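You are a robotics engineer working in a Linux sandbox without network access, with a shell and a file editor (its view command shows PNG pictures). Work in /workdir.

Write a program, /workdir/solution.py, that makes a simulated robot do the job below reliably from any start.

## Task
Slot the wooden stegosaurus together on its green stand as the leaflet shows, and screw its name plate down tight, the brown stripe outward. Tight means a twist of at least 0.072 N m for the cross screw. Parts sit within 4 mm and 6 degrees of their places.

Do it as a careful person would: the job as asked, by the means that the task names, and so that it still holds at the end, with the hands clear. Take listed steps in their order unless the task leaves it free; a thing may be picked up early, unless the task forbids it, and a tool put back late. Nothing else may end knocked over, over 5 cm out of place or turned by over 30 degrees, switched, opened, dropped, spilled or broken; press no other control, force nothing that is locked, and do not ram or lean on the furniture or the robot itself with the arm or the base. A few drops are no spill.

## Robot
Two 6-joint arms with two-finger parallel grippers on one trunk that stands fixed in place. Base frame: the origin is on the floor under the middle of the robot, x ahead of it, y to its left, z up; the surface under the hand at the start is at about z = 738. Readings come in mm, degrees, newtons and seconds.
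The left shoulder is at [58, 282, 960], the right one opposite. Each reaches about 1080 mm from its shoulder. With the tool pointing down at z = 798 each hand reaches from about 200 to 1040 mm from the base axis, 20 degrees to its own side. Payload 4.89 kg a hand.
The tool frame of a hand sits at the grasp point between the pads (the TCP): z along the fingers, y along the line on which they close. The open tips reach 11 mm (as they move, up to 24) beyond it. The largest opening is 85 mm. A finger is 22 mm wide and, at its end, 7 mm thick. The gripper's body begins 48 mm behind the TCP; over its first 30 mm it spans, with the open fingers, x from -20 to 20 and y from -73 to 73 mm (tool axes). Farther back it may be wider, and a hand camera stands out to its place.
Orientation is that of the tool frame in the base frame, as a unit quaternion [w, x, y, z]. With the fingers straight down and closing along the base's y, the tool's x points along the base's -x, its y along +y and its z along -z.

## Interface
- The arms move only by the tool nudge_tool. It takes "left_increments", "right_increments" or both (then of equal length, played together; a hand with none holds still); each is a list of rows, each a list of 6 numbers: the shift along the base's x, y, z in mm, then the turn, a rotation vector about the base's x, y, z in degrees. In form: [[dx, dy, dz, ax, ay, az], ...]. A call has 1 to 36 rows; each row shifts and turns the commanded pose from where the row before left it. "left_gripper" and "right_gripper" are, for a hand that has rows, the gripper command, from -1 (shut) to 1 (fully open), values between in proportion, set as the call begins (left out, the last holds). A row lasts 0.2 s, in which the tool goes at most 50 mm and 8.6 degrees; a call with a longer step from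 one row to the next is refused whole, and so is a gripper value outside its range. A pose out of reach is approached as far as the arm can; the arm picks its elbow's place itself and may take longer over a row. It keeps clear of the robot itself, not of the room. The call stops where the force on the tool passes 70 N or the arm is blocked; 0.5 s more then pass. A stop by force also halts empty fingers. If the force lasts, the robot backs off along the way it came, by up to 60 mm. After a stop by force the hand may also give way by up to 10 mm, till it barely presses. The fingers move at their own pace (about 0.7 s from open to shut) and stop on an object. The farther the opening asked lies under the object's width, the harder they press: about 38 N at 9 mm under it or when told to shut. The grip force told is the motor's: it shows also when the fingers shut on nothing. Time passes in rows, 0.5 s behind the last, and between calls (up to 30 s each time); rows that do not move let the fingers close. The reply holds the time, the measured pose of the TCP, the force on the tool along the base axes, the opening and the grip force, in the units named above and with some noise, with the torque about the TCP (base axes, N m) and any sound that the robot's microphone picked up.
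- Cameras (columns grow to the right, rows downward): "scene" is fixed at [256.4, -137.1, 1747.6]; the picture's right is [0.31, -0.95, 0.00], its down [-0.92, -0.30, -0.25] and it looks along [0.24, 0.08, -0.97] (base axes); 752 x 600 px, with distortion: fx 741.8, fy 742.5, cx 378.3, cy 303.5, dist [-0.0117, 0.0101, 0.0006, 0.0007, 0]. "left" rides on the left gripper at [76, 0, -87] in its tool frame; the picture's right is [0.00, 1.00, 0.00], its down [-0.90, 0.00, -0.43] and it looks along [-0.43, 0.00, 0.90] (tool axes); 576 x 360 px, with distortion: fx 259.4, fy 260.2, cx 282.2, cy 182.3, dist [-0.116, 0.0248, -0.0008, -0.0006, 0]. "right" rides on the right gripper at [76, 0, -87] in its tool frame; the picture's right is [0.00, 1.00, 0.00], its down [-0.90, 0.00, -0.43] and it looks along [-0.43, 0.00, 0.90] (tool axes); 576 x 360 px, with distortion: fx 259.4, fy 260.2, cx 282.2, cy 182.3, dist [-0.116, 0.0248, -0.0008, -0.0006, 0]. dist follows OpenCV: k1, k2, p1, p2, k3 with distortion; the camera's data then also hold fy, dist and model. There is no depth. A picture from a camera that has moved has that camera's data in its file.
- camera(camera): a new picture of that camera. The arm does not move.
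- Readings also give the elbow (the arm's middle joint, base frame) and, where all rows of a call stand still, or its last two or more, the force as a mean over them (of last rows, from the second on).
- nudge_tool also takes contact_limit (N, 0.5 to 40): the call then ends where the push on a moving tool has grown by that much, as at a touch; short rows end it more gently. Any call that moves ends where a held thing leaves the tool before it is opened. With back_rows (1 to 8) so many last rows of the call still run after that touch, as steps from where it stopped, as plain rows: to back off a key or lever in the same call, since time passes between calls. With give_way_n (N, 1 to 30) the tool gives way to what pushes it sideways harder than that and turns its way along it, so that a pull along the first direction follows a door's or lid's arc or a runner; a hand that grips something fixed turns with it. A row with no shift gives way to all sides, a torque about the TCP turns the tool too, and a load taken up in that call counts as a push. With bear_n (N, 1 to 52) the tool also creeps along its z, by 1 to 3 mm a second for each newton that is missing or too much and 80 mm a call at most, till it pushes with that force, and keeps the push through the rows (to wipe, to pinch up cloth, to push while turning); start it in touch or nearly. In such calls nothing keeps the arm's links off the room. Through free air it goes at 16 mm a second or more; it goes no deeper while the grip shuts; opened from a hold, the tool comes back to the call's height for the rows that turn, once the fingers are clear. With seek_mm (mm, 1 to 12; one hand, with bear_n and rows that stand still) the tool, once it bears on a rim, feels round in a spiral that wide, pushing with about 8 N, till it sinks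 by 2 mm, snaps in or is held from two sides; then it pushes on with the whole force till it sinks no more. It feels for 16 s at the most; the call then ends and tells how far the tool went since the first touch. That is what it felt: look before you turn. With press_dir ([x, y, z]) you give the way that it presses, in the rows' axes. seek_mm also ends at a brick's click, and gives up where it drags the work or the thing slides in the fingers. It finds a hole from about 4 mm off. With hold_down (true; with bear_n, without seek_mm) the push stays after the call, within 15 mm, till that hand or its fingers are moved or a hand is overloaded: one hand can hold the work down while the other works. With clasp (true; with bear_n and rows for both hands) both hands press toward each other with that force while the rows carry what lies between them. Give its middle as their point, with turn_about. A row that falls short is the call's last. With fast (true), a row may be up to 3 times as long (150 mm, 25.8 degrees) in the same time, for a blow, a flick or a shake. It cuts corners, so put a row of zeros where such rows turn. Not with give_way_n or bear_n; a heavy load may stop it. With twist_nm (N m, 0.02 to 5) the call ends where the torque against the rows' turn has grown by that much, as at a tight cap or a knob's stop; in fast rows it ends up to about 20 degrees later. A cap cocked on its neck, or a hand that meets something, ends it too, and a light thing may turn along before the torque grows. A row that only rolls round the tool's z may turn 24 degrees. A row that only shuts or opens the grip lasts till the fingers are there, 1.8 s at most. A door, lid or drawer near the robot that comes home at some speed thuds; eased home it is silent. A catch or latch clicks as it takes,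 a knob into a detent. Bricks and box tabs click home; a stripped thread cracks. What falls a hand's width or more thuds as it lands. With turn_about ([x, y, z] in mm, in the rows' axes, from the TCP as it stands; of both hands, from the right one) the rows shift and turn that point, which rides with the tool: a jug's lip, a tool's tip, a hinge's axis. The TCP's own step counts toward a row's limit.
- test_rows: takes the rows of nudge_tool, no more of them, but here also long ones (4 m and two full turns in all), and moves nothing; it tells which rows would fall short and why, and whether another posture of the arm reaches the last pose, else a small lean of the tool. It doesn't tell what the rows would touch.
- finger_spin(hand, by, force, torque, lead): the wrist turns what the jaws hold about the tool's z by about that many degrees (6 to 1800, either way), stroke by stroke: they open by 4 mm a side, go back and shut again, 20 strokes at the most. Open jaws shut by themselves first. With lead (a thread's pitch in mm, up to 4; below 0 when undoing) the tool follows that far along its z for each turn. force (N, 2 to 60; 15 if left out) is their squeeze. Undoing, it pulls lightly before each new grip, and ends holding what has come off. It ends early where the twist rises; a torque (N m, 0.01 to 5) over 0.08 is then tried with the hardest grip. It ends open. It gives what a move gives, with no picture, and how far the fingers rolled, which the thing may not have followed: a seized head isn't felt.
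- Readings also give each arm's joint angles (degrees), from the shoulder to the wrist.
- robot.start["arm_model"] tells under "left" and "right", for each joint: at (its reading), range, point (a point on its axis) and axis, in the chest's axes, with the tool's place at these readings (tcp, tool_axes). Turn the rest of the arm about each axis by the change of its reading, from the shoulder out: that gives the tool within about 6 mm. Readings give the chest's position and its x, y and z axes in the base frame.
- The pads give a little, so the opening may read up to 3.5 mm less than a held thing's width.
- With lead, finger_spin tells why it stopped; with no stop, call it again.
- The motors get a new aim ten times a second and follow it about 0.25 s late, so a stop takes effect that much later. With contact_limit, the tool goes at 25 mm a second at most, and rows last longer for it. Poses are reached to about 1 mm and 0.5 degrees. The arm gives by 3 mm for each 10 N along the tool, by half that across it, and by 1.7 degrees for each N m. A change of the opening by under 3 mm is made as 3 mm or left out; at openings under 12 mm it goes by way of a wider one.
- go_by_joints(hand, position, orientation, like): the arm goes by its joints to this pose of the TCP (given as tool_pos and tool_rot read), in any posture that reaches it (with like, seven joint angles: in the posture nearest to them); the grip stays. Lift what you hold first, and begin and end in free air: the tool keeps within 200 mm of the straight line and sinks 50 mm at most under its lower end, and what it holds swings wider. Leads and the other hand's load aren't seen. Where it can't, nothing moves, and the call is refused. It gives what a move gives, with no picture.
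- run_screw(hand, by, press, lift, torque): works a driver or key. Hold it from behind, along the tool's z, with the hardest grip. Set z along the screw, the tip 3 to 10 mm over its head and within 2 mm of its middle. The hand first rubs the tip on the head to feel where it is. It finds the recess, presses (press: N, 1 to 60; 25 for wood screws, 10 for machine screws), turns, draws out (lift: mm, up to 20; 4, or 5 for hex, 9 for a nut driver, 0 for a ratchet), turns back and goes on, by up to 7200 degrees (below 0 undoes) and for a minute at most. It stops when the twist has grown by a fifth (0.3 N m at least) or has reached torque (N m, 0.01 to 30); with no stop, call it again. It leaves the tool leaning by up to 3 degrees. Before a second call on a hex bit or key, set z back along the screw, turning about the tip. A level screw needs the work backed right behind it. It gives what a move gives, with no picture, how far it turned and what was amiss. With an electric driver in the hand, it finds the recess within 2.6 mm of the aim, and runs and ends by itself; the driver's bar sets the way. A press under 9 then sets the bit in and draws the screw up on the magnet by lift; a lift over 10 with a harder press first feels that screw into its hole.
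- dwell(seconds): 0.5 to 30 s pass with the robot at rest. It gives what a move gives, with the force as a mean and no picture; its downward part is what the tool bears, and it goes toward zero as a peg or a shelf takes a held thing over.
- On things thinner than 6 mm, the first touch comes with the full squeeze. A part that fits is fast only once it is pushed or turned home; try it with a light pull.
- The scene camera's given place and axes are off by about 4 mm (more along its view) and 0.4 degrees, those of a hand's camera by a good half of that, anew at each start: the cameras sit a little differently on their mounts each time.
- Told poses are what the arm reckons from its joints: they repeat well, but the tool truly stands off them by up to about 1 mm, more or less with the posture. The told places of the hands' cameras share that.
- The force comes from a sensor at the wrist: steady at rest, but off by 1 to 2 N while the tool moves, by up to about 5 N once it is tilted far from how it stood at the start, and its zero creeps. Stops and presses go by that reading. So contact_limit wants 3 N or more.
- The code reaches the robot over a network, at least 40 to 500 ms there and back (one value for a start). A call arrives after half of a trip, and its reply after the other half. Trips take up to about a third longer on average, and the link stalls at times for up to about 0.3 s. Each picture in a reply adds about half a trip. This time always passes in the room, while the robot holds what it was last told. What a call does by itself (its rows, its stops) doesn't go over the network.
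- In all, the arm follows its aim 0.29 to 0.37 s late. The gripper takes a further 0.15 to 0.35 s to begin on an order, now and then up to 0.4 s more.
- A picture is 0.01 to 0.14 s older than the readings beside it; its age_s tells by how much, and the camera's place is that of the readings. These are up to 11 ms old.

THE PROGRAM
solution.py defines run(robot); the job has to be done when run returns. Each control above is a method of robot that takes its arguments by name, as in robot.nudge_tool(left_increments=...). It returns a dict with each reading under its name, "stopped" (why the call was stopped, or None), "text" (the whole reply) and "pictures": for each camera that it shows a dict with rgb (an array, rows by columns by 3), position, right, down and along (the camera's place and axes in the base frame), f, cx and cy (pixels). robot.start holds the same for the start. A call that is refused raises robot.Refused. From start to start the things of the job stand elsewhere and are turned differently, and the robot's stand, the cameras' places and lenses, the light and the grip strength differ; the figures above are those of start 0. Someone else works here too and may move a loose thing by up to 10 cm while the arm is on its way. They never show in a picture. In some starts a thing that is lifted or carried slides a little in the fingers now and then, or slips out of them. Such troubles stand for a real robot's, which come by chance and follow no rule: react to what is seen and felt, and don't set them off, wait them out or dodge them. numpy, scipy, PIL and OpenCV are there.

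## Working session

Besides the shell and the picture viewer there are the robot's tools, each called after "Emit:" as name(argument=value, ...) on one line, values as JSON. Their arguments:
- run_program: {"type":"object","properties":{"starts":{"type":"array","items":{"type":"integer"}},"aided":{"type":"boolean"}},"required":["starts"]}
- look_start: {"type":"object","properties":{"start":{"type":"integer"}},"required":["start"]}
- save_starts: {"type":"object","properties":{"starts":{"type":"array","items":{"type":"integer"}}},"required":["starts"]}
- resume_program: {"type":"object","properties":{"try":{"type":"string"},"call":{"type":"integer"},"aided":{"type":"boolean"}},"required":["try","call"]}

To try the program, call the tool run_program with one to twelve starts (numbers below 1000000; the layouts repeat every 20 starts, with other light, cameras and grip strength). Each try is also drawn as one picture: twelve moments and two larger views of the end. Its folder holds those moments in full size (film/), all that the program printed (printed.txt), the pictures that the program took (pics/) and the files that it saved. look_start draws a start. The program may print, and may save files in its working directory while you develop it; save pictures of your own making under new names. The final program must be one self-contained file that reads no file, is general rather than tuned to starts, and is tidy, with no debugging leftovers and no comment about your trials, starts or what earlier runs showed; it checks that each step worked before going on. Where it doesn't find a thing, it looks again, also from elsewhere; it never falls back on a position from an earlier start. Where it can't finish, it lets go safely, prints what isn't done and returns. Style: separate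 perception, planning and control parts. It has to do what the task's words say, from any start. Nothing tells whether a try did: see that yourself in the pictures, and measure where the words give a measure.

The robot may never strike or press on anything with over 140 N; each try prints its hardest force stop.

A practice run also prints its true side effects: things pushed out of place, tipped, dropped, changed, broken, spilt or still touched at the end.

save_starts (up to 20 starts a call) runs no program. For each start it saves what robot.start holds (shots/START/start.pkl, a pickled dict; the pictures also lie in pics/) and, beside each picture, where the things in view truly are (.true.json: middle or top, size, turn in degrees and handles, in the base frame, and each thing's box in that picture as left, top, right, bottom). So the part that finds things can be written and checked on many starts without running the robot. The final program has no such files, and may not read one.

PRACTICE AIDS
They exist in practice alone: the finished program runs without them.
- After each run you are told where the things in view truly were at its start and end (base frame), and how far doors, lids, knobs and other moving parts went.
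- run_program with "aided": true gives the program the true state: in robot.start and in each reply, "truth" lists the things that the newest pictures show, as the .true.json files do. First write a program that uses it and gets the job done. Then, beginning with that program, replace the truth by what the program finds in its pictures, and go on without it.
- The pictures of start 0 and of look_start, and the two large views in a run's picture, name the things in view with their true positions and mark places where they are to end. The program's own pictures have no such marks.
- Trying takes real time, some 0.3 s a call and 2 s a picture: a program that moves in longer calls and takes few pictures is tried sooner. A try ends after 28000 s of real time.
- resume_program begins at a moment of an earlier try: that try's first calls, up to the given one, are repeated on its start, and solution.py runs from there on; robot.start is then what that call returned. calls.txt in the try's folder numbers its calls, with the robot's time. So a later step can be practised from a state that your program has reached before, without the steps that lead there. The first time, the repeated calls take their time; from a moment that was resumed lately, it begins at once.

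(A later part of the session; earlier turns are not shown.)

```bash
cd /workdir/w; ls -la . src; cat build.sh; cat dev.py
```

```text
.:
total 63516
drwxr-xr-x 3 agent agent     4096 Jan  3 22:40 .
drwxr-xr-x 7 agent agent     4096 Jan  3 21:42 ..
-rw-r--r-- 1 agent agent   413516 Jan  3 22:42 a.png
-rw-r--r-- 1 agent agent    27926 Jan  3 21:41 all.txt
-rw-r--r-- 1 agent agent  1210242 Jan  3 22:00 b.png
-rw-r--r-- 1 agent agent     2360 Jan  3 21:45 base.py
-rwxr-xr-x 1 agent agent      337 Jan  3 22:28 build.sh
-rw-r--r-- 1 agent agent     3553 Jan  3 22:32 c14.pkl
-rw-r--r-- 1 agent agent      457 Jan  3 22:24 c6.pkl
-rw-r--r-- 1 agent agent     2434 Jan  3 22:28 dev.py
-rw-r--r-- 1 agent agent     2780 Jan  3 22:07 exp_base.py
-rw-r--r-- 1 agent agent     2407 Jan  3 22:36 lib.py
-rw-r--r-- 1 agent agent 49308416 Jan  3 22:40 m14.pkl
-rwxr-xr-x 1 agent agent      108 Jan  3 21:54 mk.sh
-rw-r--r-- 1 agent agent     1208 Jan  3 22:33 opt.py
-rw-r--r-- 1 agent agent  2667582 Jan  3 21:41 sc0.png
-rw-r--r-- 1 agent agent  2782229 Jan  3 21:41 sc1.png
-rw-r--r-- 1 agent agent  2803496 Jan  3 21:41 sc2.png
-rw-r--r-- 1 agent agent  2843213 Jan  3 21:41 sc3.png
-rw-r--r-- 1 agent agent  2848237 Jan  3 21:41 sc4.png
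drwxr-xr-x 2 agent agent     4096 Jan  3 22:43 src
-rw-r--r-- 1 agent agent      690 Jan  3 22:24 t1.py
-rw-r--r-- 1 agent agent      886 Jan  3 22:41 t10.py
-rw-r--r-- 1 agent agent      869 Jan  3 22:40 t11.py
-rw-r--r-- 1 agent agent      975 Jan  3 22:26 t2.py
-rw-r--r-- 1 agent agent      626 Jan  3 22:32 t3.py
-rw-r--r-- 1 agent agent      563 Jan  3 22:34 t4.py
-rw-r--r-- 1 agent agent      551 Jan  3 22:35 t5.out
-rw-r--r-- 1 agent agent      873 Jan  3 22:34 t5.py
-rw-r--r-- 1 agent agent     1202 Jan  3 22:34 t6.py
-rw-r--r-- 1 agent agent     1000 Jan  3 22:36 t7.py
-rw-r--r-- 1 agent agent      778 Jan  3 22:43 t8.py
-rw-r--r-- 1 agent agent      657 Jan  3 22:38 t9.py
-rw-r--r-- 1 agent agent      259 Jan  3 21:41 tr.py
-rw-r--r-- 1 agent agent     3039 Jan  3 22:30 u.py
-rw-r--r-- 1 agent agent     1083 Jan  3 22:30 x_survey.py

src:
total 96
drwxr-xr-x 2 agent agent  4096 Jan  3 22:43 .
drwxr-xr-x 3 agent agent  4096 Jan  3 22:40 ..
-rw-r--r-- 1 agent agent   408 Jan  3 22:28 00_head.py
-rw-r--r-- 1 agent agent  2291 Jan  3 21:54 10_geom.py
-rw-r--r-- 1 agent agent 16282 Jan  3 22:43 20_shapes.py
-rw-r--r-- 1 agent agent 13391 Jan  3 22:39 30_vision.py
-rw-r--r-- 1 agent agent 17571 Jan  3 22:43 35_search.py
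-rw-r--r-- 1 agent agent  3662 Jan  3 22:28 45_chain.py
-rw-r--r-- 1 agent agent  7915 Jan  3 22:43 46_room.py
-rw-r--r-- 1 agent agent  9951 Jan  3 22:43 47_plan.py
-rw-r--r-- 1 agent agent  3774 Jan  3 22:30 50_control.py
#!/bin/bash
# build.sh final | build.sh dev [extra.py]   (lines ending in "#DEV" exist only in dev builds)
cd /workdir/w
if [ "$1" = final ]; then cat src/*.py | grep -v '#DEV$' > ../solution.py; else cat src/*.py $2 dev.py > ../solution.py; fi
python -c "import ast;ast.parse(open('/workdir/solution.py').read())"; wc -l ../solution.py


# ---- development wrapper ----
import pickle, time, traceback
_LOG = []; _OUT = [None]; _LAST = {}; _TAG = ['']
np.set_printoptions(precision=2, suppress=True, linewidth=170)
def pp(T): return '[%.2f %.2f %.2f | %.2f %.2f %.2f]' % (*T[:3, 3], *Rotation.from_matrix(T[:3, :3]).as_euler('xyz', degrees=True))
def note(*a):
    print('%6.1f c%d p%d' % (_LAST.get('t', 0), _Spy.n, len(_LOG)), *[pp(x) if isinstance(x, np.ndarray) and x.shape == (4, 4) else '%.2f' % x if isinstance(x, float) else x for x in a], file=_OUT[0], flush=True)
def note_truth(*names):
    if _LOG and _LOG[-1]['truth']:
        note('   TRUTH', [(t['name'][-12:], t['centre'], t['yaw'], t['tilt']) for t in _LOG[-1]['truth'] if any(n[:5] in t['name'] for n in names) and 'centre' in t])
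class _Spy:
    n = 0; world = None
    def __init__(s, r): s.r = r; s.start = r.start; s.Refused = r.Refused; _LAST.update({k: v for k, v in r.start.items() if k not in ('pictures', 'truth', 'arm_model')})
    def __getattr__(s, name):
        def f(**k):
            d = getattr(s.r, name)(**k); _Spy.n += 1
            if name == 'camera':
                w = _Spy.world; pic = dict(d['pictures'][k['camera']])
                pic['rgb'] = cv2.imencode('.png', np.asarray(pic['rgb'], np.uint8))[1]
                _LOG.append(dict(tag=_TAG[0], h=k['camera'], pic=pic, st=dict(_LAST), truth=d.get('truth'), n=_Spy.n,
                                 corr={h.side: h.correction.copy() for h in w.hands} if w else None, table=w.table if w else None,
                                 bodies={n: b.pose.copy() for n, b in w.bodies.items()} if w else None))
            elif 't' in d:
                _LAST.update({k: v for k, v in d.items() if k not in ('pictures', 'truth', 'text')})
                ex = [l[:200] for l in d['text'].split('\n') if not l.startswith(('t:', 'left_', 'right_', 'chest')) and 'joints allow' not in l]
                if ex: note('   >', name, {a: b for a, b in k.items() if 'incr' not in a}, ex)
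            return d
        return f
_run = run
_World = World
class World(_World):
    def __init__(s, *a): super().__init__(*a); _Spy.world = s
def run(robot):
    _OUT[0] = open('out.txt', 'w'); t = time.process_time()
    try: _run(_Spy(robot))
    except Exception:
        note(traceback.format_exc()); print(traceback.format_exc()[-600:])
    finally:
        note('cpu', time.process_time() - t); pickle.dump(_LOG, open('log.pkl', 'wb'))
```

```bash
cd /workdir/w; cat src/00_head.py src/10_geom.py src/20_shapes.py
```

```text
"""Builds the wooden stegosaurus on its stand and screws its name plate down.

Parts of this file, in order: geometry, shapes, perception, planning, control, the job.
Lengths are in mm, angles in degrees and poses are 4 x 4 matrices in the base frame.
"""
import functools
import itertools

import cv2
import numpy as np
from scipy.spatial.distance import cdist
from scipy.spatial.transform import Rotation


# ======================================================================================
# Geometry
# ======================================================================================

UP = np.array([0.0, 0.0, 1.0])


def shift(x=0.0, y=0.0, z=0.0):
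    pose = np.eye(4)
    pose[:3, 3] = x, y, z
    return pose


def turn(x=0.0, y=0.0, z=0.0):
    """The turn by a rotation vector."""
    pose = np.eye(4)
    pose[:3, :3] = cv2.Rodrigues(np.radians(np.array([x, y, z], float)))[0]
    return pose


def inverse(pose):
    result = np.eye(4)
    result[:3, :3] = pose[:3, :3].T
    result[:3, 3] = -pose[:3, :3].T @ pose[:3, 3]
    return result


def apply(pose, points):
    return np.asarray(points, float) @ pose[:3, :3].T + pose[:3, 3]


def norm(vectors):
    return np.linalg.norm(vectors, axis=-1)


def unit(vectors):
    vectors = np.asarray(vectors, float)
    return vectors / np.maximum(norm(vectors), 1e-9)[..., None]


def frame(origin, z, y):
    """The pose at origin with this z axis and a y axis as near to y as may be."""
    pose = shift(*origin)
    z = unit(z)
    x = unit(np.cross(y, z))
    pose[:3, :3] = np.c_[x, np.cross(z, x), z]
    return pose


def heading(degrees):
    return np.array([np.cos(np.radians(degrees)), np.sin(np.radians(degrees)), 0.0])


def bearing(vector):
    return float(np.degrees(np.arctan2(vector[1], vector[0])))


def angle_between(a, b):
    return float(np.degrees(np.arccos(np.clip(unit(a) @ unit(b), -1, 1))))


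def rotation_between(start, end):
    """The rotation vector, in base axes, that turns one pose into the other."""
    return Rotation.from_matrix(end[:3, :3] @ start[:3, :3].T).as_rotvec(degrees=True)


def gap(a, b):
    """The distance and the angle between two poses."""
    return float(norm(a[:3, 3] - b[:3, 3])), float(norm(rotation_between(a, b)))


def blend(start, end, share):
    pose = turn(*rotation_between(start, end) * share) @ start
    pose[:3, 3] = start[:3, 3] + share * (end[:3, 3] - start[:3, 3])
    return pose


def raised(pose, height):
    return shift(z=height) @ pose


def pointing_down(position, yaw=0.0, pitch=0.0):
    """A tool pose; yaw is the way its camera faces, and pitch leans the fingers that way."""
    return shift(*position) @ turn(z=yaw) @ turn(y=180 - pitch)


# ======================================================================================
# Shapes: what the kit's parts, their holders and the hands look like
# ======================================================================================

# In a white-balanced picture: hue, half of its range, least and most saturation, least brightness.
COLOURS = {
    "green": (100, 14, 0.25, 1.0, 30),
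    "teal": (168, 17, 0.25, 1.0, 20),
    "blue": (220, 16, 0.25, 1.0, 20),
    "purple": (275, 26, 0.25, 1.0, 20),
    "red": (4, 10, 0.50, 1.0, 30),
    "orange": (25, 5, 0.67, 1.0, 40),
    "yellow": (45, 7, 0.62, 1.0, 40),
    "ply": (35, 4.5, 0.30, 0.56, 40),
    "beech": (27.5, 4, 0.36, 0.60, 35),
    "cap": (20, 4.5, 0.48, 1.0, 50),
    "cream": (31, 18, 0.06, 0.22, 140),
    "white": (0, 300, -1.0, 0.10, 175),
}
USUAL_TABLE = 738.0
BOARD = 5.0
NOTCH_WIDTH, NOTCH_DEPTH = 5.5, 12.0
ACROSS = frame([0, 0, 0], [1, 0, 0], UP)
ALONG = frame([0, 0, 0], [0, -1, 0], UP)


def rectangle(length, width, x=0.0, y=0.0, radius=0.0):
    corners = []
    for quarter, (sx, sy) in enumerate(((1, 1), (-1, 1), (-1, -1), (1, -1))):
        middle = np.array([x + sx * (length / 2 - radius), y + sy * (width / 2 - radius)])
        for angle in np.linspace(0, 90, 5 if radius else 1):
            corners.append(middle + radius * heading(90 * quarter + angle)[:2])
    return np.array(corners)


def circle(diameter, x=0.0, y=0.0, sides=16):
    return np.array([heading(360 * i / sides)[:2] * diameter / 2 + (x, y) for i in range(sides)])


def mirrored(half):
    return np.array(list(half) + [(-x, y) for x, y in half[::-1] if x], float)


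def counterclockwise(outline):
    outline = np.asarray(outline, float)
    return outline if cv2.contourArea(outline.astype(np.float32), True) > 0 else outline[::-1]


class Block:
    """A box, or what an outline with holes cuts out of it along its z axis."""

    CELL = 0.25

    def __init__(self, pose, low, high, outlines=None):
        self.pose, self.low, self.high = pose, np.array(low, float), np.array(high, float)
        self.middle, self.radius = apply(pose, (self.low + self.high) / 2), norm(self.high - self.low) / 2
        self.mask = None
        if outlines is not None:
            columns, rows = np.ceil((self.high - self.low)[:2] / self.CELL).astype(int) + 1
            mask = np.zeros((rows, columns), np.uint8)
            cv2.fillPoly(mask, [np.int32(np.round((o - self.low[:2]) / self.CELL)) for o in outlines], 1)
            self.mask = cv2.erode(mask, np.ones((3, 3), np.uint8), borderValue=0) > 0

    def moved(self, pose):
        return Block(pose @ self.pose, self.low, self.high)

    def covers(self, local):
        cells = np.round((local[..., :2] - self.low[:2]) / self.CELL).astype(int)
        cells = np.clip(cells, 0, np.array(self.mask.shape[::-1]) - 1)
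        return self.mask[cells[..., 1], cells[..., 0]]

    def hides(self, points, eye, margin=-0.2):
        """Which of the points it hides from the eye, when it is larger by the margin."""
        back = inverse(self.pose)
        starts = apply(back, points)
        rays = apply(back, eye) - starts
        rays[np.abs(rays) < 1e-9] = 1e-9
        a, b = (self.low - margin - starts) / rays, (self.high + margin - starts) / rays
        enter, leave = np.maximum(np.minimum(a, b).max(1), 0), np.minimum(np.maximum(a, b).min(1), 1)
        hit = enter < leave
        if self.mask is not None and hit.any():
            shares = enter[hit, None] + (leave - enter)[hit, None] * np.linspace(0.05, 1, 16)
            hit[hit] = self.covers(starts[hit, None] + shares[..., None] * rays[hit, None]).any(1)
        return hit

    def distance(self, points):
        local = apply(inverse(self.pose), points)
        beyond = np.maximum(self.low - local, local - self.high)
        return norm(np.maximum(beyond, 0)) + np.minimum(beyond.max(1), 0)

    def skin(self, spacing):
        """Points all over its surface."""
        ticks = [np.linspace(a, b, int(np.ceil((b - a) / spacing)) + 1) for a, b in zip(self.low, self.high)]
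        points = np.stack(np.meshgrid(*ticks), -1).reshape(-1, 3)
        points = points[((points == self.low) | (points == self.high)).any(1)]
        return apply(self.pose, points if self.mask is None else points[self.covers(points)])


class Shape:
    """A rigid thing: blocks that fill it, and samples along its edges to match with pictures."""

    def __init__(self, colour=None, spacing=2.5):
        self.colour, self.spacing = colour, spacing
        self.blocks, self._samples = [], []

    def edge(self, pose, start, end, left, right, sharp=True, tinted=True):
        """An edge between two faces with these normals; one that isn't sharp shows only in outline."""
        start, end = np.asarray(start, float), np.asarray(end, float)
        count = max(1, round(float(norm(end - start)) / self.spacing))
        axes = np.array([unit(end - start), left, right]) @ pose[:3, :3].T
        for i in range(count):
            point = apply(pose, start + (end - start) * (i + 0.5) / count)
            self._samples.append(np.r_[point, axes.ravel(), sharp, tinted])

    def prism(self, outline, bottom, top, pose=np.eye(4), holes=()):
        loops = [counterclockwise(outline)] + [counterclockwise(hole)[::-1] for hole in holes]
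        self.blocks.append(Block(pose, [*loops[0].min(0), bottom], [*loops[0].max(0), top], loops))
        for loop in loops:
            ahead = np.roll(loop, -1, 0)
            normals = unit(np.c_[(ahead - loop)[:, ::-1] * (1, -1), np.zeros(len(loop))])
            for a, b, normal, before in zip(loop, ahead, normals, np.roll(normals, 1, 0)):
                self.edge(pose, [*a, top], [*b, top], UP, normal)
                self.edge(pose, [*a, bottom], [*b, bottom], -UP, normal)
                if np.cross(before, normal)[2] > 0:
                    self.edge(pose, [*a, bottom], [*a, top], before, normal, before @ normal < 0.7)
        return self

    def turned(self, section, profile, tinted=lambda z: True):
        """A smooth body round the z axis: its section, scaled by each (z, scale) of the profile."""
        rings = np.array([np.c_[section * scale, np.full(len(section), z)] for z, scale in profile])
        ahead = np.roll(rings, -1, 1)
        sides = unit(np.cross(ahead[:-1] - rings[:-1], rings[1:] - rings[:-1]))
        faces = np.concatenate([np.broadcast_to(-UP, sides[:1].shape), sides, np.broadcast_to(UP, sides[:1].shape)])
        for i, j in np.ndindex(rings.shape[:2]):
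            z = profile[i][0]
            sharp = faces[i, j] @ faces[i + 1, j] < 0.5 or tinted(z - 0.1) != tinted(z + 0.1)
            self.edge(np.eye(4), rings[i, j], ahead[i, j], faces[i, j], faces[i + 1, j], sharp, tinted(z))
            if i < len(sides):
                self.edge(np.eye(4), rings[i, j], rings[i + 1, j], sides[i, j - 1], sides[i, j], False, tinted(z + 0.1))
        for (bottom, a), (top, b) in zip(profile, profile[1:]):
            if top > bottom + 0.5:
                inner = section * min(a, b)
                self.blocks.append(Block(np.eye(4), [*inner.min(0), bottom], [*inner.max(0), top], [inner]))
        return self

    def mark(self, outline, z, pose=np.eye(4)):
        """An outline that is drawn on a face, or the rim of a blind hole in it."""
        for a, b in zip(outline, np.roll(outline, -1, 0)):
            self.edge(pose, [*a, z], [*b, z], UP, UP)
        return self

    def done(self):
        samples = np.array(self._samples)
        self.points, self.tangents, self.left, self.right = np.split(samples[:, :12], 4, axis=1)
        self.sharp, self.tinted = samples[:, 12] > 0, samples[:, 13] > 0
        self.box = Block(np.eye(4), self.points.min(0), self.points.max(0))
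        self.middle = (self.box.low + self.box.high) / 2
        self.radius = float(norm(self.points - self.middle).max())
        self.faces = np.vstack([block.skin(max(2.0, self.radius / 12)) for block in self.blocks])
        cloud = np.vstack([self.points, self.faces])
        self.cloud = cloud[np.unique(np.round(cloud / 4), axis=0, return_index=True)[1]]
        return self


class Body:
    """A shape at a pose."""

    def __init__(self, name, shape, pose):
        self.name, self.shape, self.pose = name, shape, pose

    @property
    def middle(self):
        return apply(self.pose, self.shape.middle)

    @property
    def cloud(self):
        return apply(self.pose, self.shape.cloud)


def notch(mouth, depth):
    """One side of a notch, from its mouth to its end."""
    half = NOTCH_WIDTH / 2
    return [(half + 1, mouth), (half, mouth + np.sign(depth) * 1.5), (half, mouth + depth)]


def flat_part(colour, half_outline):
    return Shape(colour).prism(mirrored(half_outline), -BOARD / 2, BOARD / 2, ACROSS).done()


def leg_shape(height):
    return flat_part("ply", [(0, height - 28), (8, height - 32), (13, 30), (13, 0), (27, 0), (27, 16), (24, 30),
                             (27, height - 24), (22, height - 7), (12, height), *notch(height, -NOTCH_DEPTH)])


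def rib_shape(colour, half, arch, height):
    waist = arch + 23
    return flat_part(colour, [(3, height), (15, waist + 0.4 * (height - waist)), (9, waist), (0.58 * half, arch + 17),
                              (half - 3, arch + 3), (half, 0.55 * arch), (half, 0), (half - 9, 0),
                              (half - 12, 0.7 * arch), (7, arch), *notch(arch, NOTCH_DEPTH)])


BACK_LINE = {-121: 22.5, -110: 26, -90: 42, -64: 59, -32: 72.7, 0: 79, 32: 79.6, 64: 72.5, 96: 59.5, 128: 45.4, 162: 31}
BELLY_LINE = {-135: 0, -110: 2.5, -90: 8, -64: 15.6, -32: 27.5, 0: 33.5, 32: 34.5, 64: 32.4, 96: 25, 128: 17, 162: 22}
NECK_X, NECK_TOP, SOCKET_X, SOCKET_DEPTH = -128.0, 41.0, 11.5, 12.0


def backbone_shape():
    def notched(line, places, depth):
        outline = []
        for x, z in line.items():
            if x not in places:
                outline.append((x, z))
                continue
            for side in (-1, 1):
                rim = np.interp(x + side * 3.5, list(line), list(line.values()))
                wall = notch(rim, z + depth - rim)[::-side]
                outline += [(x + side * offset, height) for offset, height in wall]
        return outline

    neck = [(NECK_X - 7, NECK_TOP - 1), (NECK_X - 6, NECK_TOP), (NECK_X + 6, NECK_TOP), (NECK_X + 7, NECK_TOP - 1)]
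    back = notched(BACK_LINE, (-32, 0, 32, 96, 128), -NOTCH_DEPTH)
    belly = notched(BELLY_LINE, (-64, 64), NOTCH_DEPTH)
    return Shape("ply", 3.0).prism(neck + back + belly[::-1], -BOARD / 2, BOARD / 2, ALONG).done()


def head_shape():
    side = [(23, 2), (21, 0), (-21, 0), (-23, 3), (-23, 10), (-21, 12.5), (-4, 20), (8, 23), (20, 22), (23, 19)]
    shape = Shape("teal", 2.0).prism(side, -11, 11, ALONG)
    return shape.mark(circle(9, 6, 14), 11, ALONG).mark(circle(9, -6, 14), 11, turn(z=180) @ ALONG).done()


STAND_LENGTH, STAND_WIDTH, STAND_HEIGHT = 200.0, 122.0, 16.0
SLOT_X, SLOT_Y, SLOT_DEPTH = 64.0, 17.0, 10.0
HOLE_X, HOLE_Y, PLATE_HEIGHT, STRIPE_Y = 38.0, -43.0, 4.0, 7.5


def stand_shape():
    holes = [rectangle(5.5, 54.5, side * SLOT_X, SLOT_Y) for side in (-1, 1)]
    holes += [circle(5.5, side * HOLE_X, HOLE_Y) for side in (-1, 1)]
    return Shape("green", 4.0).prism(rectangle(STAND_LENGTH, STAND_WIDTH, radius=13), -STAND_HEIGHT, 0, holes=holes).done()


def plate_shape():
    shape = Shape("cream").prism(rectangle(96, 22), 0, PLATE_HEIGHT, holes=[circle(6, x) for x in (-HOLE_X, HOLE_X)])
    return shape.mark(rectangle(92, 4, 0, -STRIPE_Y), PLATE_HEIGHT).done()


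SCREW_LENGTH, SHANK_LENGTH, SCREW_HEAD = 16.0, 12.0, 9.0
DRIVER_LENGTH = 96.0


def screw_shape():
    profile = [(0, 3.6), (0.7, 4.8), (SHANK_LENGTH, 4.8), (SHANK_LENGTH, SCREW_HEAD), (15, SCREW_HEAD), (SCREW_LENGTH, 7)]
    return Shape(None, 1.0).turned(circle(1), profile).done()


def with_blade(shape):
    return shape.turned(circle(1, sides=12), [(0, 1), (4, 5), (43, 5)], lambda z: False).done()


def driver_shape():
    section = circle(2, sides=24)
    section = section / (np.abs(section) ** 2.55).sum(1, keepdims=True) ** (1 / 2.55) * (0.487, 0.513)
    handle = [(43.2, 22.6), (46.2, 27.1), (56, 25.2), (62, 29.7), (70, 32.1), (80, 33.2), (87.5, 33.4), (92.3, 29), (95, 17),
              (DRIVER_LENGTH, 8)]
    return with_blade(Shape("cap", 2.0).turned(section, handle, lambda z: z < 56 or z > 87.5))


RACK_PITCH, RACK_FLOOR, REST_FLOOR, PLATE_X, PLATE_SHELF = 46.0, 4.0, 12.0, -96.6, 20.0
DRIVER_X, DRIVER_FLOOR, DRIVER_RIM = 111.0, 3.0, 35.2
SPARE_HOLES = (8.3, 48.3)
RACKS = {"long rack": 4, "short rack": 3}
RACKED = ("orange rib", "yellow rib", "red rib", "blue rib", "tail spikes", "tall legs", "short legs")


def rack_shape(slots):
    return Shape("beech", 5.0).prism(rectangle(RACK_PITCH * slots - 16, 74, radius=5), 0, 14).done()


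def rest_shape():
    shape = Shape("beech", 5.0).prism(rectangle(170, 50), 0, 6)
    return shape.prism(rectangle(12, 22, -SLOT_X), 6, 44).prism(rectangle(12, 22, SLOT_X), 6, 61).done()


def fittings_shape():
    shape = Shape("beech", 4.0).prism(rectangle(89, 46, -91.5), 0, 4).prism(rectangle(130, 46, 18.3, radius=4), 0, 12)
    for x, y in itertools.product((-121.6, -71.6), (-15.7, 15.7)):
        shape.prism(rectangle(8, 8, x, y), 4, 21)
    for x in SPARE_HOLES:
        shape.mark(circle(5, x), 12)
    return shape.prism(rectangle(50, 50, DRIVER_X, radius=4), 0, DRIVER_RIM).mark(circle(7, DRIVER_X), DRIVER_RIM).done()


def leaflet_shape():
    return Shape("white", 12.0).prism(rectangle(420, 327, 0, 163.5), -2, 0, turn(x=54)).done()


SHAPES = {
    "stand": stand_shape(),
    "name plate": plate_shape(),
    "screw": screw_shape(),
    "screwdriver": driver_shape(),
    "short legs": leg_shape(84.0),
    "tall legs": leg_shape(100.8),
    "backbone": backbone_shape(),
    "red rib": rib_shape("red", 26, 30, 78),
    "orange rib": rib_shape("orange", 29, 40, 98),
    "yellow rib": rib_shape("yellow", 29, 35, 89),
    "blue rib": rib_shape("blue", 22, 18, 64),
    "tail spikes": flat_part("purple", [(0, 24), (6, 24.5), (22.5, 48), (27, 46), (15, 17), (14, 0), *notch(0, NOTCH_DEPTH)]),
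    "head": head_shape(),
    **{name: rack_shape(slots) for name, slots in RACKS.items()},
    "backbone rest": rest_shape(),
    "fittings stand": fittings_shape(),
    "leaflet": leaflet_shape(),
}


def shape_of(name):
    return SHAPES[name.rstrip(" 0123456789")]


FULL_OPENING, FINGER_WIDTH = 85.0, 22.0


def finger_reach(opening):
    """How far the finger tips stand beyond the TCP: they swing forward as they close."""
    return float(np.sqrt(57.5 ** 2 - (opening / 2 - 5.6) ** 2) - 33.0)


def bar(start, end, width, depth):
    """A block from one point to another, that wide along x and that deep across."""
    start, end = np.asarray(start, float), np.asarray(end, float)
    pose = frame(start, end - start, np.cross(end - start, [1, 1e-3, 0]))
    return Block(pose, [-width / 2, -depth / 2, -depth / 2], [width / 2, depth / 2, norm(end - start) + depth / 2])


@functools.cache
def hand_blocks(opening):
    """The gripper in its tool frame: the two pads first, the camera last."""
    tip, inner = finger_reach(opening), opening / 2
    knuckle, heel = (0, inner + 7.6, tip - 44.5), (0, inner + 25.6, tip - 51)
    crank = (0, np.interp(opening, [0, 22, 50, 85], [54, 60, 64, 64]), np.interp(opening, [0, 85], [-62, -87]))
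    finger = [Block(np.eye(4), [-11, inner, tip - 37.5], [11, inner + 7, tip]),
              Block(np.eye(4), [-8, inner + 7, tip - 42], [8, inner + 13, tip - 6]),
              bar(knuckle, heel, 28, 13), bar(knuckle, (0, 13.2, -77.5), 39, 13), bar(heel, crank, 28, 14)]
    blocks = [block.moved(side) for block in finger for side in (np.eye(4), turn(z=180))]
    return blocks + [Block(np.eye(4), [-19, -38, -102], [19, 38, -48]),
                     Block(np.eye(4), [-10, -crank[1], -92], [10, crank[1], crank[2]]),
                     Block(np.eye(4), [-39, -39, -300], [39, 39, -100]),
                     Block(np.eye(4), [-59, -20, -122], [-25, 20, -78]),
                     Block(np.eye(4), [39, -15, -126], [99, 15, -82])]



@functools.cache
def hand_skin(opening):
    """Points all over the gripper but for its pads."""
    return np.vstack([block.skin(14) for block in hand_blocks(opening)[2:]])
```

```bash
cd /workdir/w; cat src/30_vision.py
```

```text
# ======================================================================================
# Perception: pictures, and fitting shapes to them
# ======================================================================================

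def camera_pose(data):
    return frame(data["position"], data["along"], data["down"])


def ramp(values, zero, one):
    return np.clip((values - zero) / (one - zero), 0, 1)


def sample(image, pixels):
    """The image's values at an array (rows, columns, 2) of pixel positions."""
    pixels = np.ascontiguousarray(pixels, np.float32)
    parts = [cv2.remap(image, pixels[i:i + 30000], None, cv2.INTER_LINEAR, borderMode=cv2.BORDER_REPLICATE)
             for i in range(0, len(pixels), 30000)]
    return np.concatenate(parts)


class Camera:
    """A lens at a pose, and the robot's own blocks that stand in its view, each with a margin."""

    def __init__(self, data, pose, screens=()):
        self.pose, self.screens = pose, list(screens)
        self.focal = np.array([data["f"], data.get("fy", data["f"])], float)
        self.centre = np.array([data["cx"], data["cy"]], float)
        self.lens = np.array(data.get("dist", np.zeros(5)), float)
        self.size = np.array(np.shape(data["rgb"])[1::-1])

    @property
    def eye(self):
        return self.pose[:3, 3]

    def project(self, points):
        local = (points - self.eye) @ self.pose[:3, :3]
        depth = np.maximum(local[..., 2], 1.0)
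        x, y = np.clip(local[..., 0] / depth, -4, 4), np.clip(local[..., 1] / depth, -4, 4)
        k1, k2, p1, p2, k3 = self.lens
        r = x * x + y * y
        gain = 1 + r * (k1 + r * (k2 + r * k3))
        bent = [x * gain + 2 * p1 * x * y + p2 * (r + 2 * x * x), y * gain + p1 * (r + 2 * y * y) + 2 * p2 * x * y]
        return np.stack(bent, -1) * self.focal + self.centre

    def on_level(self, pixels, z):
        """Where the rays through these pixels meet the level z."""
        matrix = np.array([[self.focal[0], 0, self.centre[0]], [0, self.focal[1], self.centre[1]], [0, 0, 1]])
        flat = cv2.undistortPoints(np.asarray(pixels, float).reshape(-1, 1, 2), matrix, self.lens)[:, 0]
        rays = np.c_[flat, np.ones(len(flat))] @ self.pose[:3, :3].T
        return self.eye + rays * ((z - self.eye[2]) / np.minimum(rays[:, 2:], -1e-3))

    def shows(self, points, bodies=()):
        """Which points are in the frame and hidden neither by the robot nor by these bodies."""
        pixels = self.project(points)
        seen = np.all((pixels > 3) & (pixels < self.size - 4), axis=1)
        for block, margin in self.screens:
            seen[seen] = ~block.hides(points[seen], self.eye, margin)
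        rays = unit(points - self.eye)
        for body in bodies:
            near = seen & (norm(np.cross(rays, body.middle - self.eye)) < body.shape.radius)
            if near.any():
                back = inverse(body.pose)
                local, eye = apply(back, points[near]), apply(back, self.eye)
                seen[near] = ~np.any([block.hides(local, eye) for block in body.shape.blocks], axis=0)
        return seen


class Picture(Camera):
    """What a camera saw, white-balanced."""

    def __init__(self, data, correction=np.eye(4), screens=()):
        self.told = camera_pose(data)
        super().__init__(data, self.told @ correction, screens)
        self.rgb = self._balanced(np.asarray(data["rgb"], np.float32))
        self._tints = {}

    @staticmethod
    def _balanced(rgb):
        pixels = rgb[::4, ::4].reshape(-1, 3)
        top = pixels.max(1)
        grey = pixels[(top > 50) & (top < 240) & (top - pixels.min(1) < 0.25 * top)]
        if len(grey) < 100:
            return rgb
        cast = np.median(grey / grey.mean(1, keepdims=True), axis=0)
        return rgb * np.float32(130 / np.median(grey) / cast)

    def blank(self, mask, points):
        """Clears the part of a mask that a convex thing with these points covers."""
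        rays = points - self.eye
        pixels = self.project(points[rays @ self.pose[:3, 2] > 0.4 * norm(rays)])
        if len(pixels):
            cv2.fillConvexPoly(mask, cv2.convexHull(np.int32(np.round(pixels))), 0)

    def open_view(self):
        """1 for each pixel that the robot doesn't cover."""
        mask = np.ones(self.size[::-1], np.float32)
        for block, _ in self.screens:
            self.blank(mask, block.skin(15))
        return cv2.erode(mask, np.ones((9, 9), np.uint8), borderValue=0)

    def tint(self, colour):
        """For each pixel, from 0 to 1, how well it has this colour."""
        if colour not in self._tints:
            hue, saturation, value = cv2.split(cv2.cvtColor(cv2.GaussianBlur(self.rgb, (0, 0), 0.7), cv2.COLOR_RGB2HSV))
            middle, spread, low, high, dim = COLOURS[colour]
            match = ramp(np.abs((hue - middle + 180) % 360 - 180), spread * 1.3, spread * 0.7)
            match *= ramp(value, 0.8 * dim, 1.2 * dim)
            self._tints[colour] = match * ramp(saturation, low - 0.05, low + 0.05) * ramp(saturation, high + 0.1, high)
        return self._tints[colour]


class Trace:
    """A body's edges as a picture should show them, and what that picture has across each of them."""

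    STEP = 0.5

    def __init__(self, body, picture, others, reach):
        shape, rotation = body.shape, body.pose[:3, :3]
        self.body, self.picture = body, picture
        sight = unit(apply(inverse(body.pose), picture.eye) - shape.points)
        left, right = (sight * shape.left).sum(1), (sight * shape.right).sum(1)
        outline = (left > 0) != (right > 0)
        keep = outline | (shape.sharp & (np.minimum(left, right) > 0.15))
        keep &= np.abs((sight * shape.tangents).sum(1)) < 0.985
        keep[keep] = picture.shows(apply(body.pose, shape.points[keep]), {body, *others})
        self.points = apply(body.pose, shape.points[keep])
        if not len(self.points):
            return
        self.outline = outline[keep]
        self.pixels = picture.project(self.points)
        along = unit(picture.project(self.points + 0.1 * shape.tangents[keep] @ rotation.T) - self.pixels)
        outward = picture.project(self.points + 0.1 * (shape.left + shape.right)[keep] @ rotation.T) - self.pixels
        self.normals = along[:, ::-1] * (1, -1)
        self.normals[(self.normals * outward).sum(1) < 0] *= -1
        self.offsets = np.arange(-np.ceil(reach), np.ceil(reach) + 0.1, self.STEP)
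        self._read(along, self.outline & shape.tinted[keep])

    def _read(self, along, tinted):
        across, along = self.normals[:, None], along[:, None]
        line = self.pixels[:, None] + self.offsets[:, None] * across
        inner, outer = ([sample(self.picture.rgb, line + side * across + k * along) for k in (-1.2, 0, 1.2)]
                        for side in (-0.75, 0.75))
        level = (sum(inner) + sum(outer)).mean(2) / 6 + 40
        self.contrast = norm(sum(outer) - sum(inner)) / 3 / level
        sideways = norm(inner[2] + outer[2] - inner[0] - outer[0]) / 3.2 / level
        clean = np.maximum(self.contrast - sideways, 0)
        self.merit = clean / (clean + 0.08)
        if self.body.shape.colour:
            tint = self.picture.tint(self.body.shape.colour)
            inside, outside = sample(tint, line - 1.5 * across), sample(tint, line + 1.5 * across)
            self.merit *= np.where(tinted[:, None], 0.5 + 0.8 * inside - 0.35 * outside, 0.8)

    def pull(self):
        """For each sample, the pixels that it moves along its normal for a mm along each base axis."""
        moved = self.picture.project(self.points[:, None] + 0.1 * np.eye(3)) - self.pixels[:, None]
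        return 10 * (moved * self.normals[:, None]).sum(2)

    def nearest(self, spread):
        """For each sample, the offset of the best edge near it and that edge's merit."""
        c, rows = self.contrast, np.arange(len(self.points))
        peaks = (c[:, 1:-1] >= c[:, :-2]) & (c[:, 1:-1] > c[:, 2:])
        merit = self.merit[:, 1:-1] * peaks
        best = np.argmax(merit * np.exp(-0.5 * (self.offsets[1:-1] / spread) ** 2), axis=1)
        before, at, after = c[rows, best], c[rows, best + 1], c[rows, best + 2]
        between = np.clip(0.5 * (after - before) / np.maximum(2 * at - before - after, 1e-6), -0.5, 0.5)
        return self.offsets[best + 1] + self.STEP * between, merit[rows, best]


def traces_of(bodies, pictures, others, reach):
    traces = [Trace(body, picture, others, reach) for body in bodies for picture in pictures]
    return [trace for trace in traces if len(trace.points)]


class Freedom:
    """Bodies or cameras that a fit may move as one, by about so much along and about each axis.

    The axes are given in the frame of the first mover; with separately, in each mover's own.
    """

    def __init__(self, movers, spread, axes=np.eye(4), separately=False):
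        self.movers, self.axes, self.separately = list(movers), axes, separately
        self.free = np.flatnonzero(spread)
        self.spread = np.array(spread, float)[self.free]

    def _frame(self, mover):
        return (mover if self.separately else self.movers[0]).pose @ self.axes

    def slope(self, trace, pull):
        for mover, sign in ((trace.body, 1), (trace.picture, -1)):
            if mover in self.movers:
                pose = self._frame(mover)
                moment = np.radians(np.cross(trace.points - pose[:3, 3], pull))
                return sign * np.c_[pull @ pose[:3, :3], moment @ pose[:3, :3]][:, self.free] * self.spread
        return np.zeros((len(pull), len(self.free)))

    def move(self, amounts):
        twist = np.zeros(6)
        twist[self.free] = amounts * self.spread
        step = shift(*twist[:3]) @ turn(*twist[3:])
        for mover, pose in [(mover, self._frame(mover)) for mover in self.movers]:
            mover.pose = pose @ step @ inverse(pose) @ mover.pose
            mover.pose = frame(mover.pose[:3, 3], mover.pose[:3, 2], mover.pose[:3, 1])


class Fit:
    """Moves bodies and cameras, within their freedoms, till the bodies' edges lie on those in the pictures."""

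    def __init__(self, bodies, pictures, freedoms, others=()):
        self.bodies, self.pictures, self.freedoms = bodies, pictures, freedoms
        self.others = {*bodies, *others}
        self.moved = np.zeros(sum(len(freedom.free) for freedom in freedoms))

    def _linearised(self, reach):
        traces = traces_of(self.bodies, self.pictures, self.others, reach)
        pulls = [trace.pull() for trace in traces]
        rows = [np.hstack([f.slope(trace, pull) for f in self.freedoms]) for trace, pull in zip(traces, pulls)]
        return traces, np.vstack(rows) if rows else None

    def _move(self, step):
        self.moved += step
        for freedom in self.freedoms:
            freedom.move(step[:len(freedom.free)])
            step = step[len(freedom.free):]

    def search(self, tries=500):
        """Tries moves all over the freedoms' range, then ever nearer to the best ones."""
        traces, slope = self._linearised(1)
        if not traces:
            return self
        reach = float(np.clip(2.5 * np.percentile(norm(slope), 90), 4, 36))
        traces, slope = self._linearised(reach)
        random = np.random.default_rng(0)
        chosen = random.permutation(len(slope))[:500]
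        merit, slope = np.vstack([trace.merit for trace in traces])[chosen].astype(np.float32), slope[chosen]
        merit[:, [0, -1]] = 0
        best, width = np.zeros((1, len(self.moved))), 1.0
        for _ in range(9):
            blur = max(0.8, 0.12 * width * reach)
            smooth = cv2.GaussianBlur(merit, (2 * int(3 * blur) + 1, 1), blur)
            moves = best[random.integers(len(best), size=tries)] + width * random.normal(size=(tries, best.shape[1]))
            moves = np.vstack([best, moves])
            columns = np.clip(np.rint(moves @ slope.T / Trace.STEP).astype(int) + merit.shape[1] // 2, 0, merit.shape[1] - 1)
            scores = smooth[np.arange(len(slope)), columns].mean(1) - 0.002 * ((moves + self.moved) ** 2).sum(1)
            best, width = moves[np.argsort(-scores)[:20]], width * 0.6
        self._move(best[0])
        return self

    def refine(self, spreads=(1.5, 1.0, 0.8)):
        """Least squares on the nearest edges, which are looked for within these spreads (pixels) in turn."""
        for spread in spreads:
            traces, slope = self._linearised(2.5 * spread + 1)
            if not traces:
                break
            offsets, merit = map(np.concatenate, zip(*[trace.nearest(spread) for trace in traces]))
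            step = np.zeros_like(self.moved)
            for _ in range(5):
                weights = merit ** 2 / (1 + ((offsets - slope @ step) / (0.5 * spread)) ** 2) ** 2
                normal = (slope.T * weights) @ slope + np.eye(len(step))
                step = np.linalg.solve(normal, (slope.T * weights) @ offsets - self.moved)
            self._move(step)
        return self


def agreement(body, pictures, others=()):
    """From 0 to about 0.8: how well the pictures bear out the edges that they should show of the body."""
    found = [trace.nearest(1.0) for trace in traces_of([body], pictures, others, 3)]
    if not found:
        return 0.0
    offsets, merit = map(np.concatenate, zip(*found))
    return float((merit * np.exp(-0.5 * (offsets / 0.7) ** 2)).sum() / (len(merit) + 8))
```

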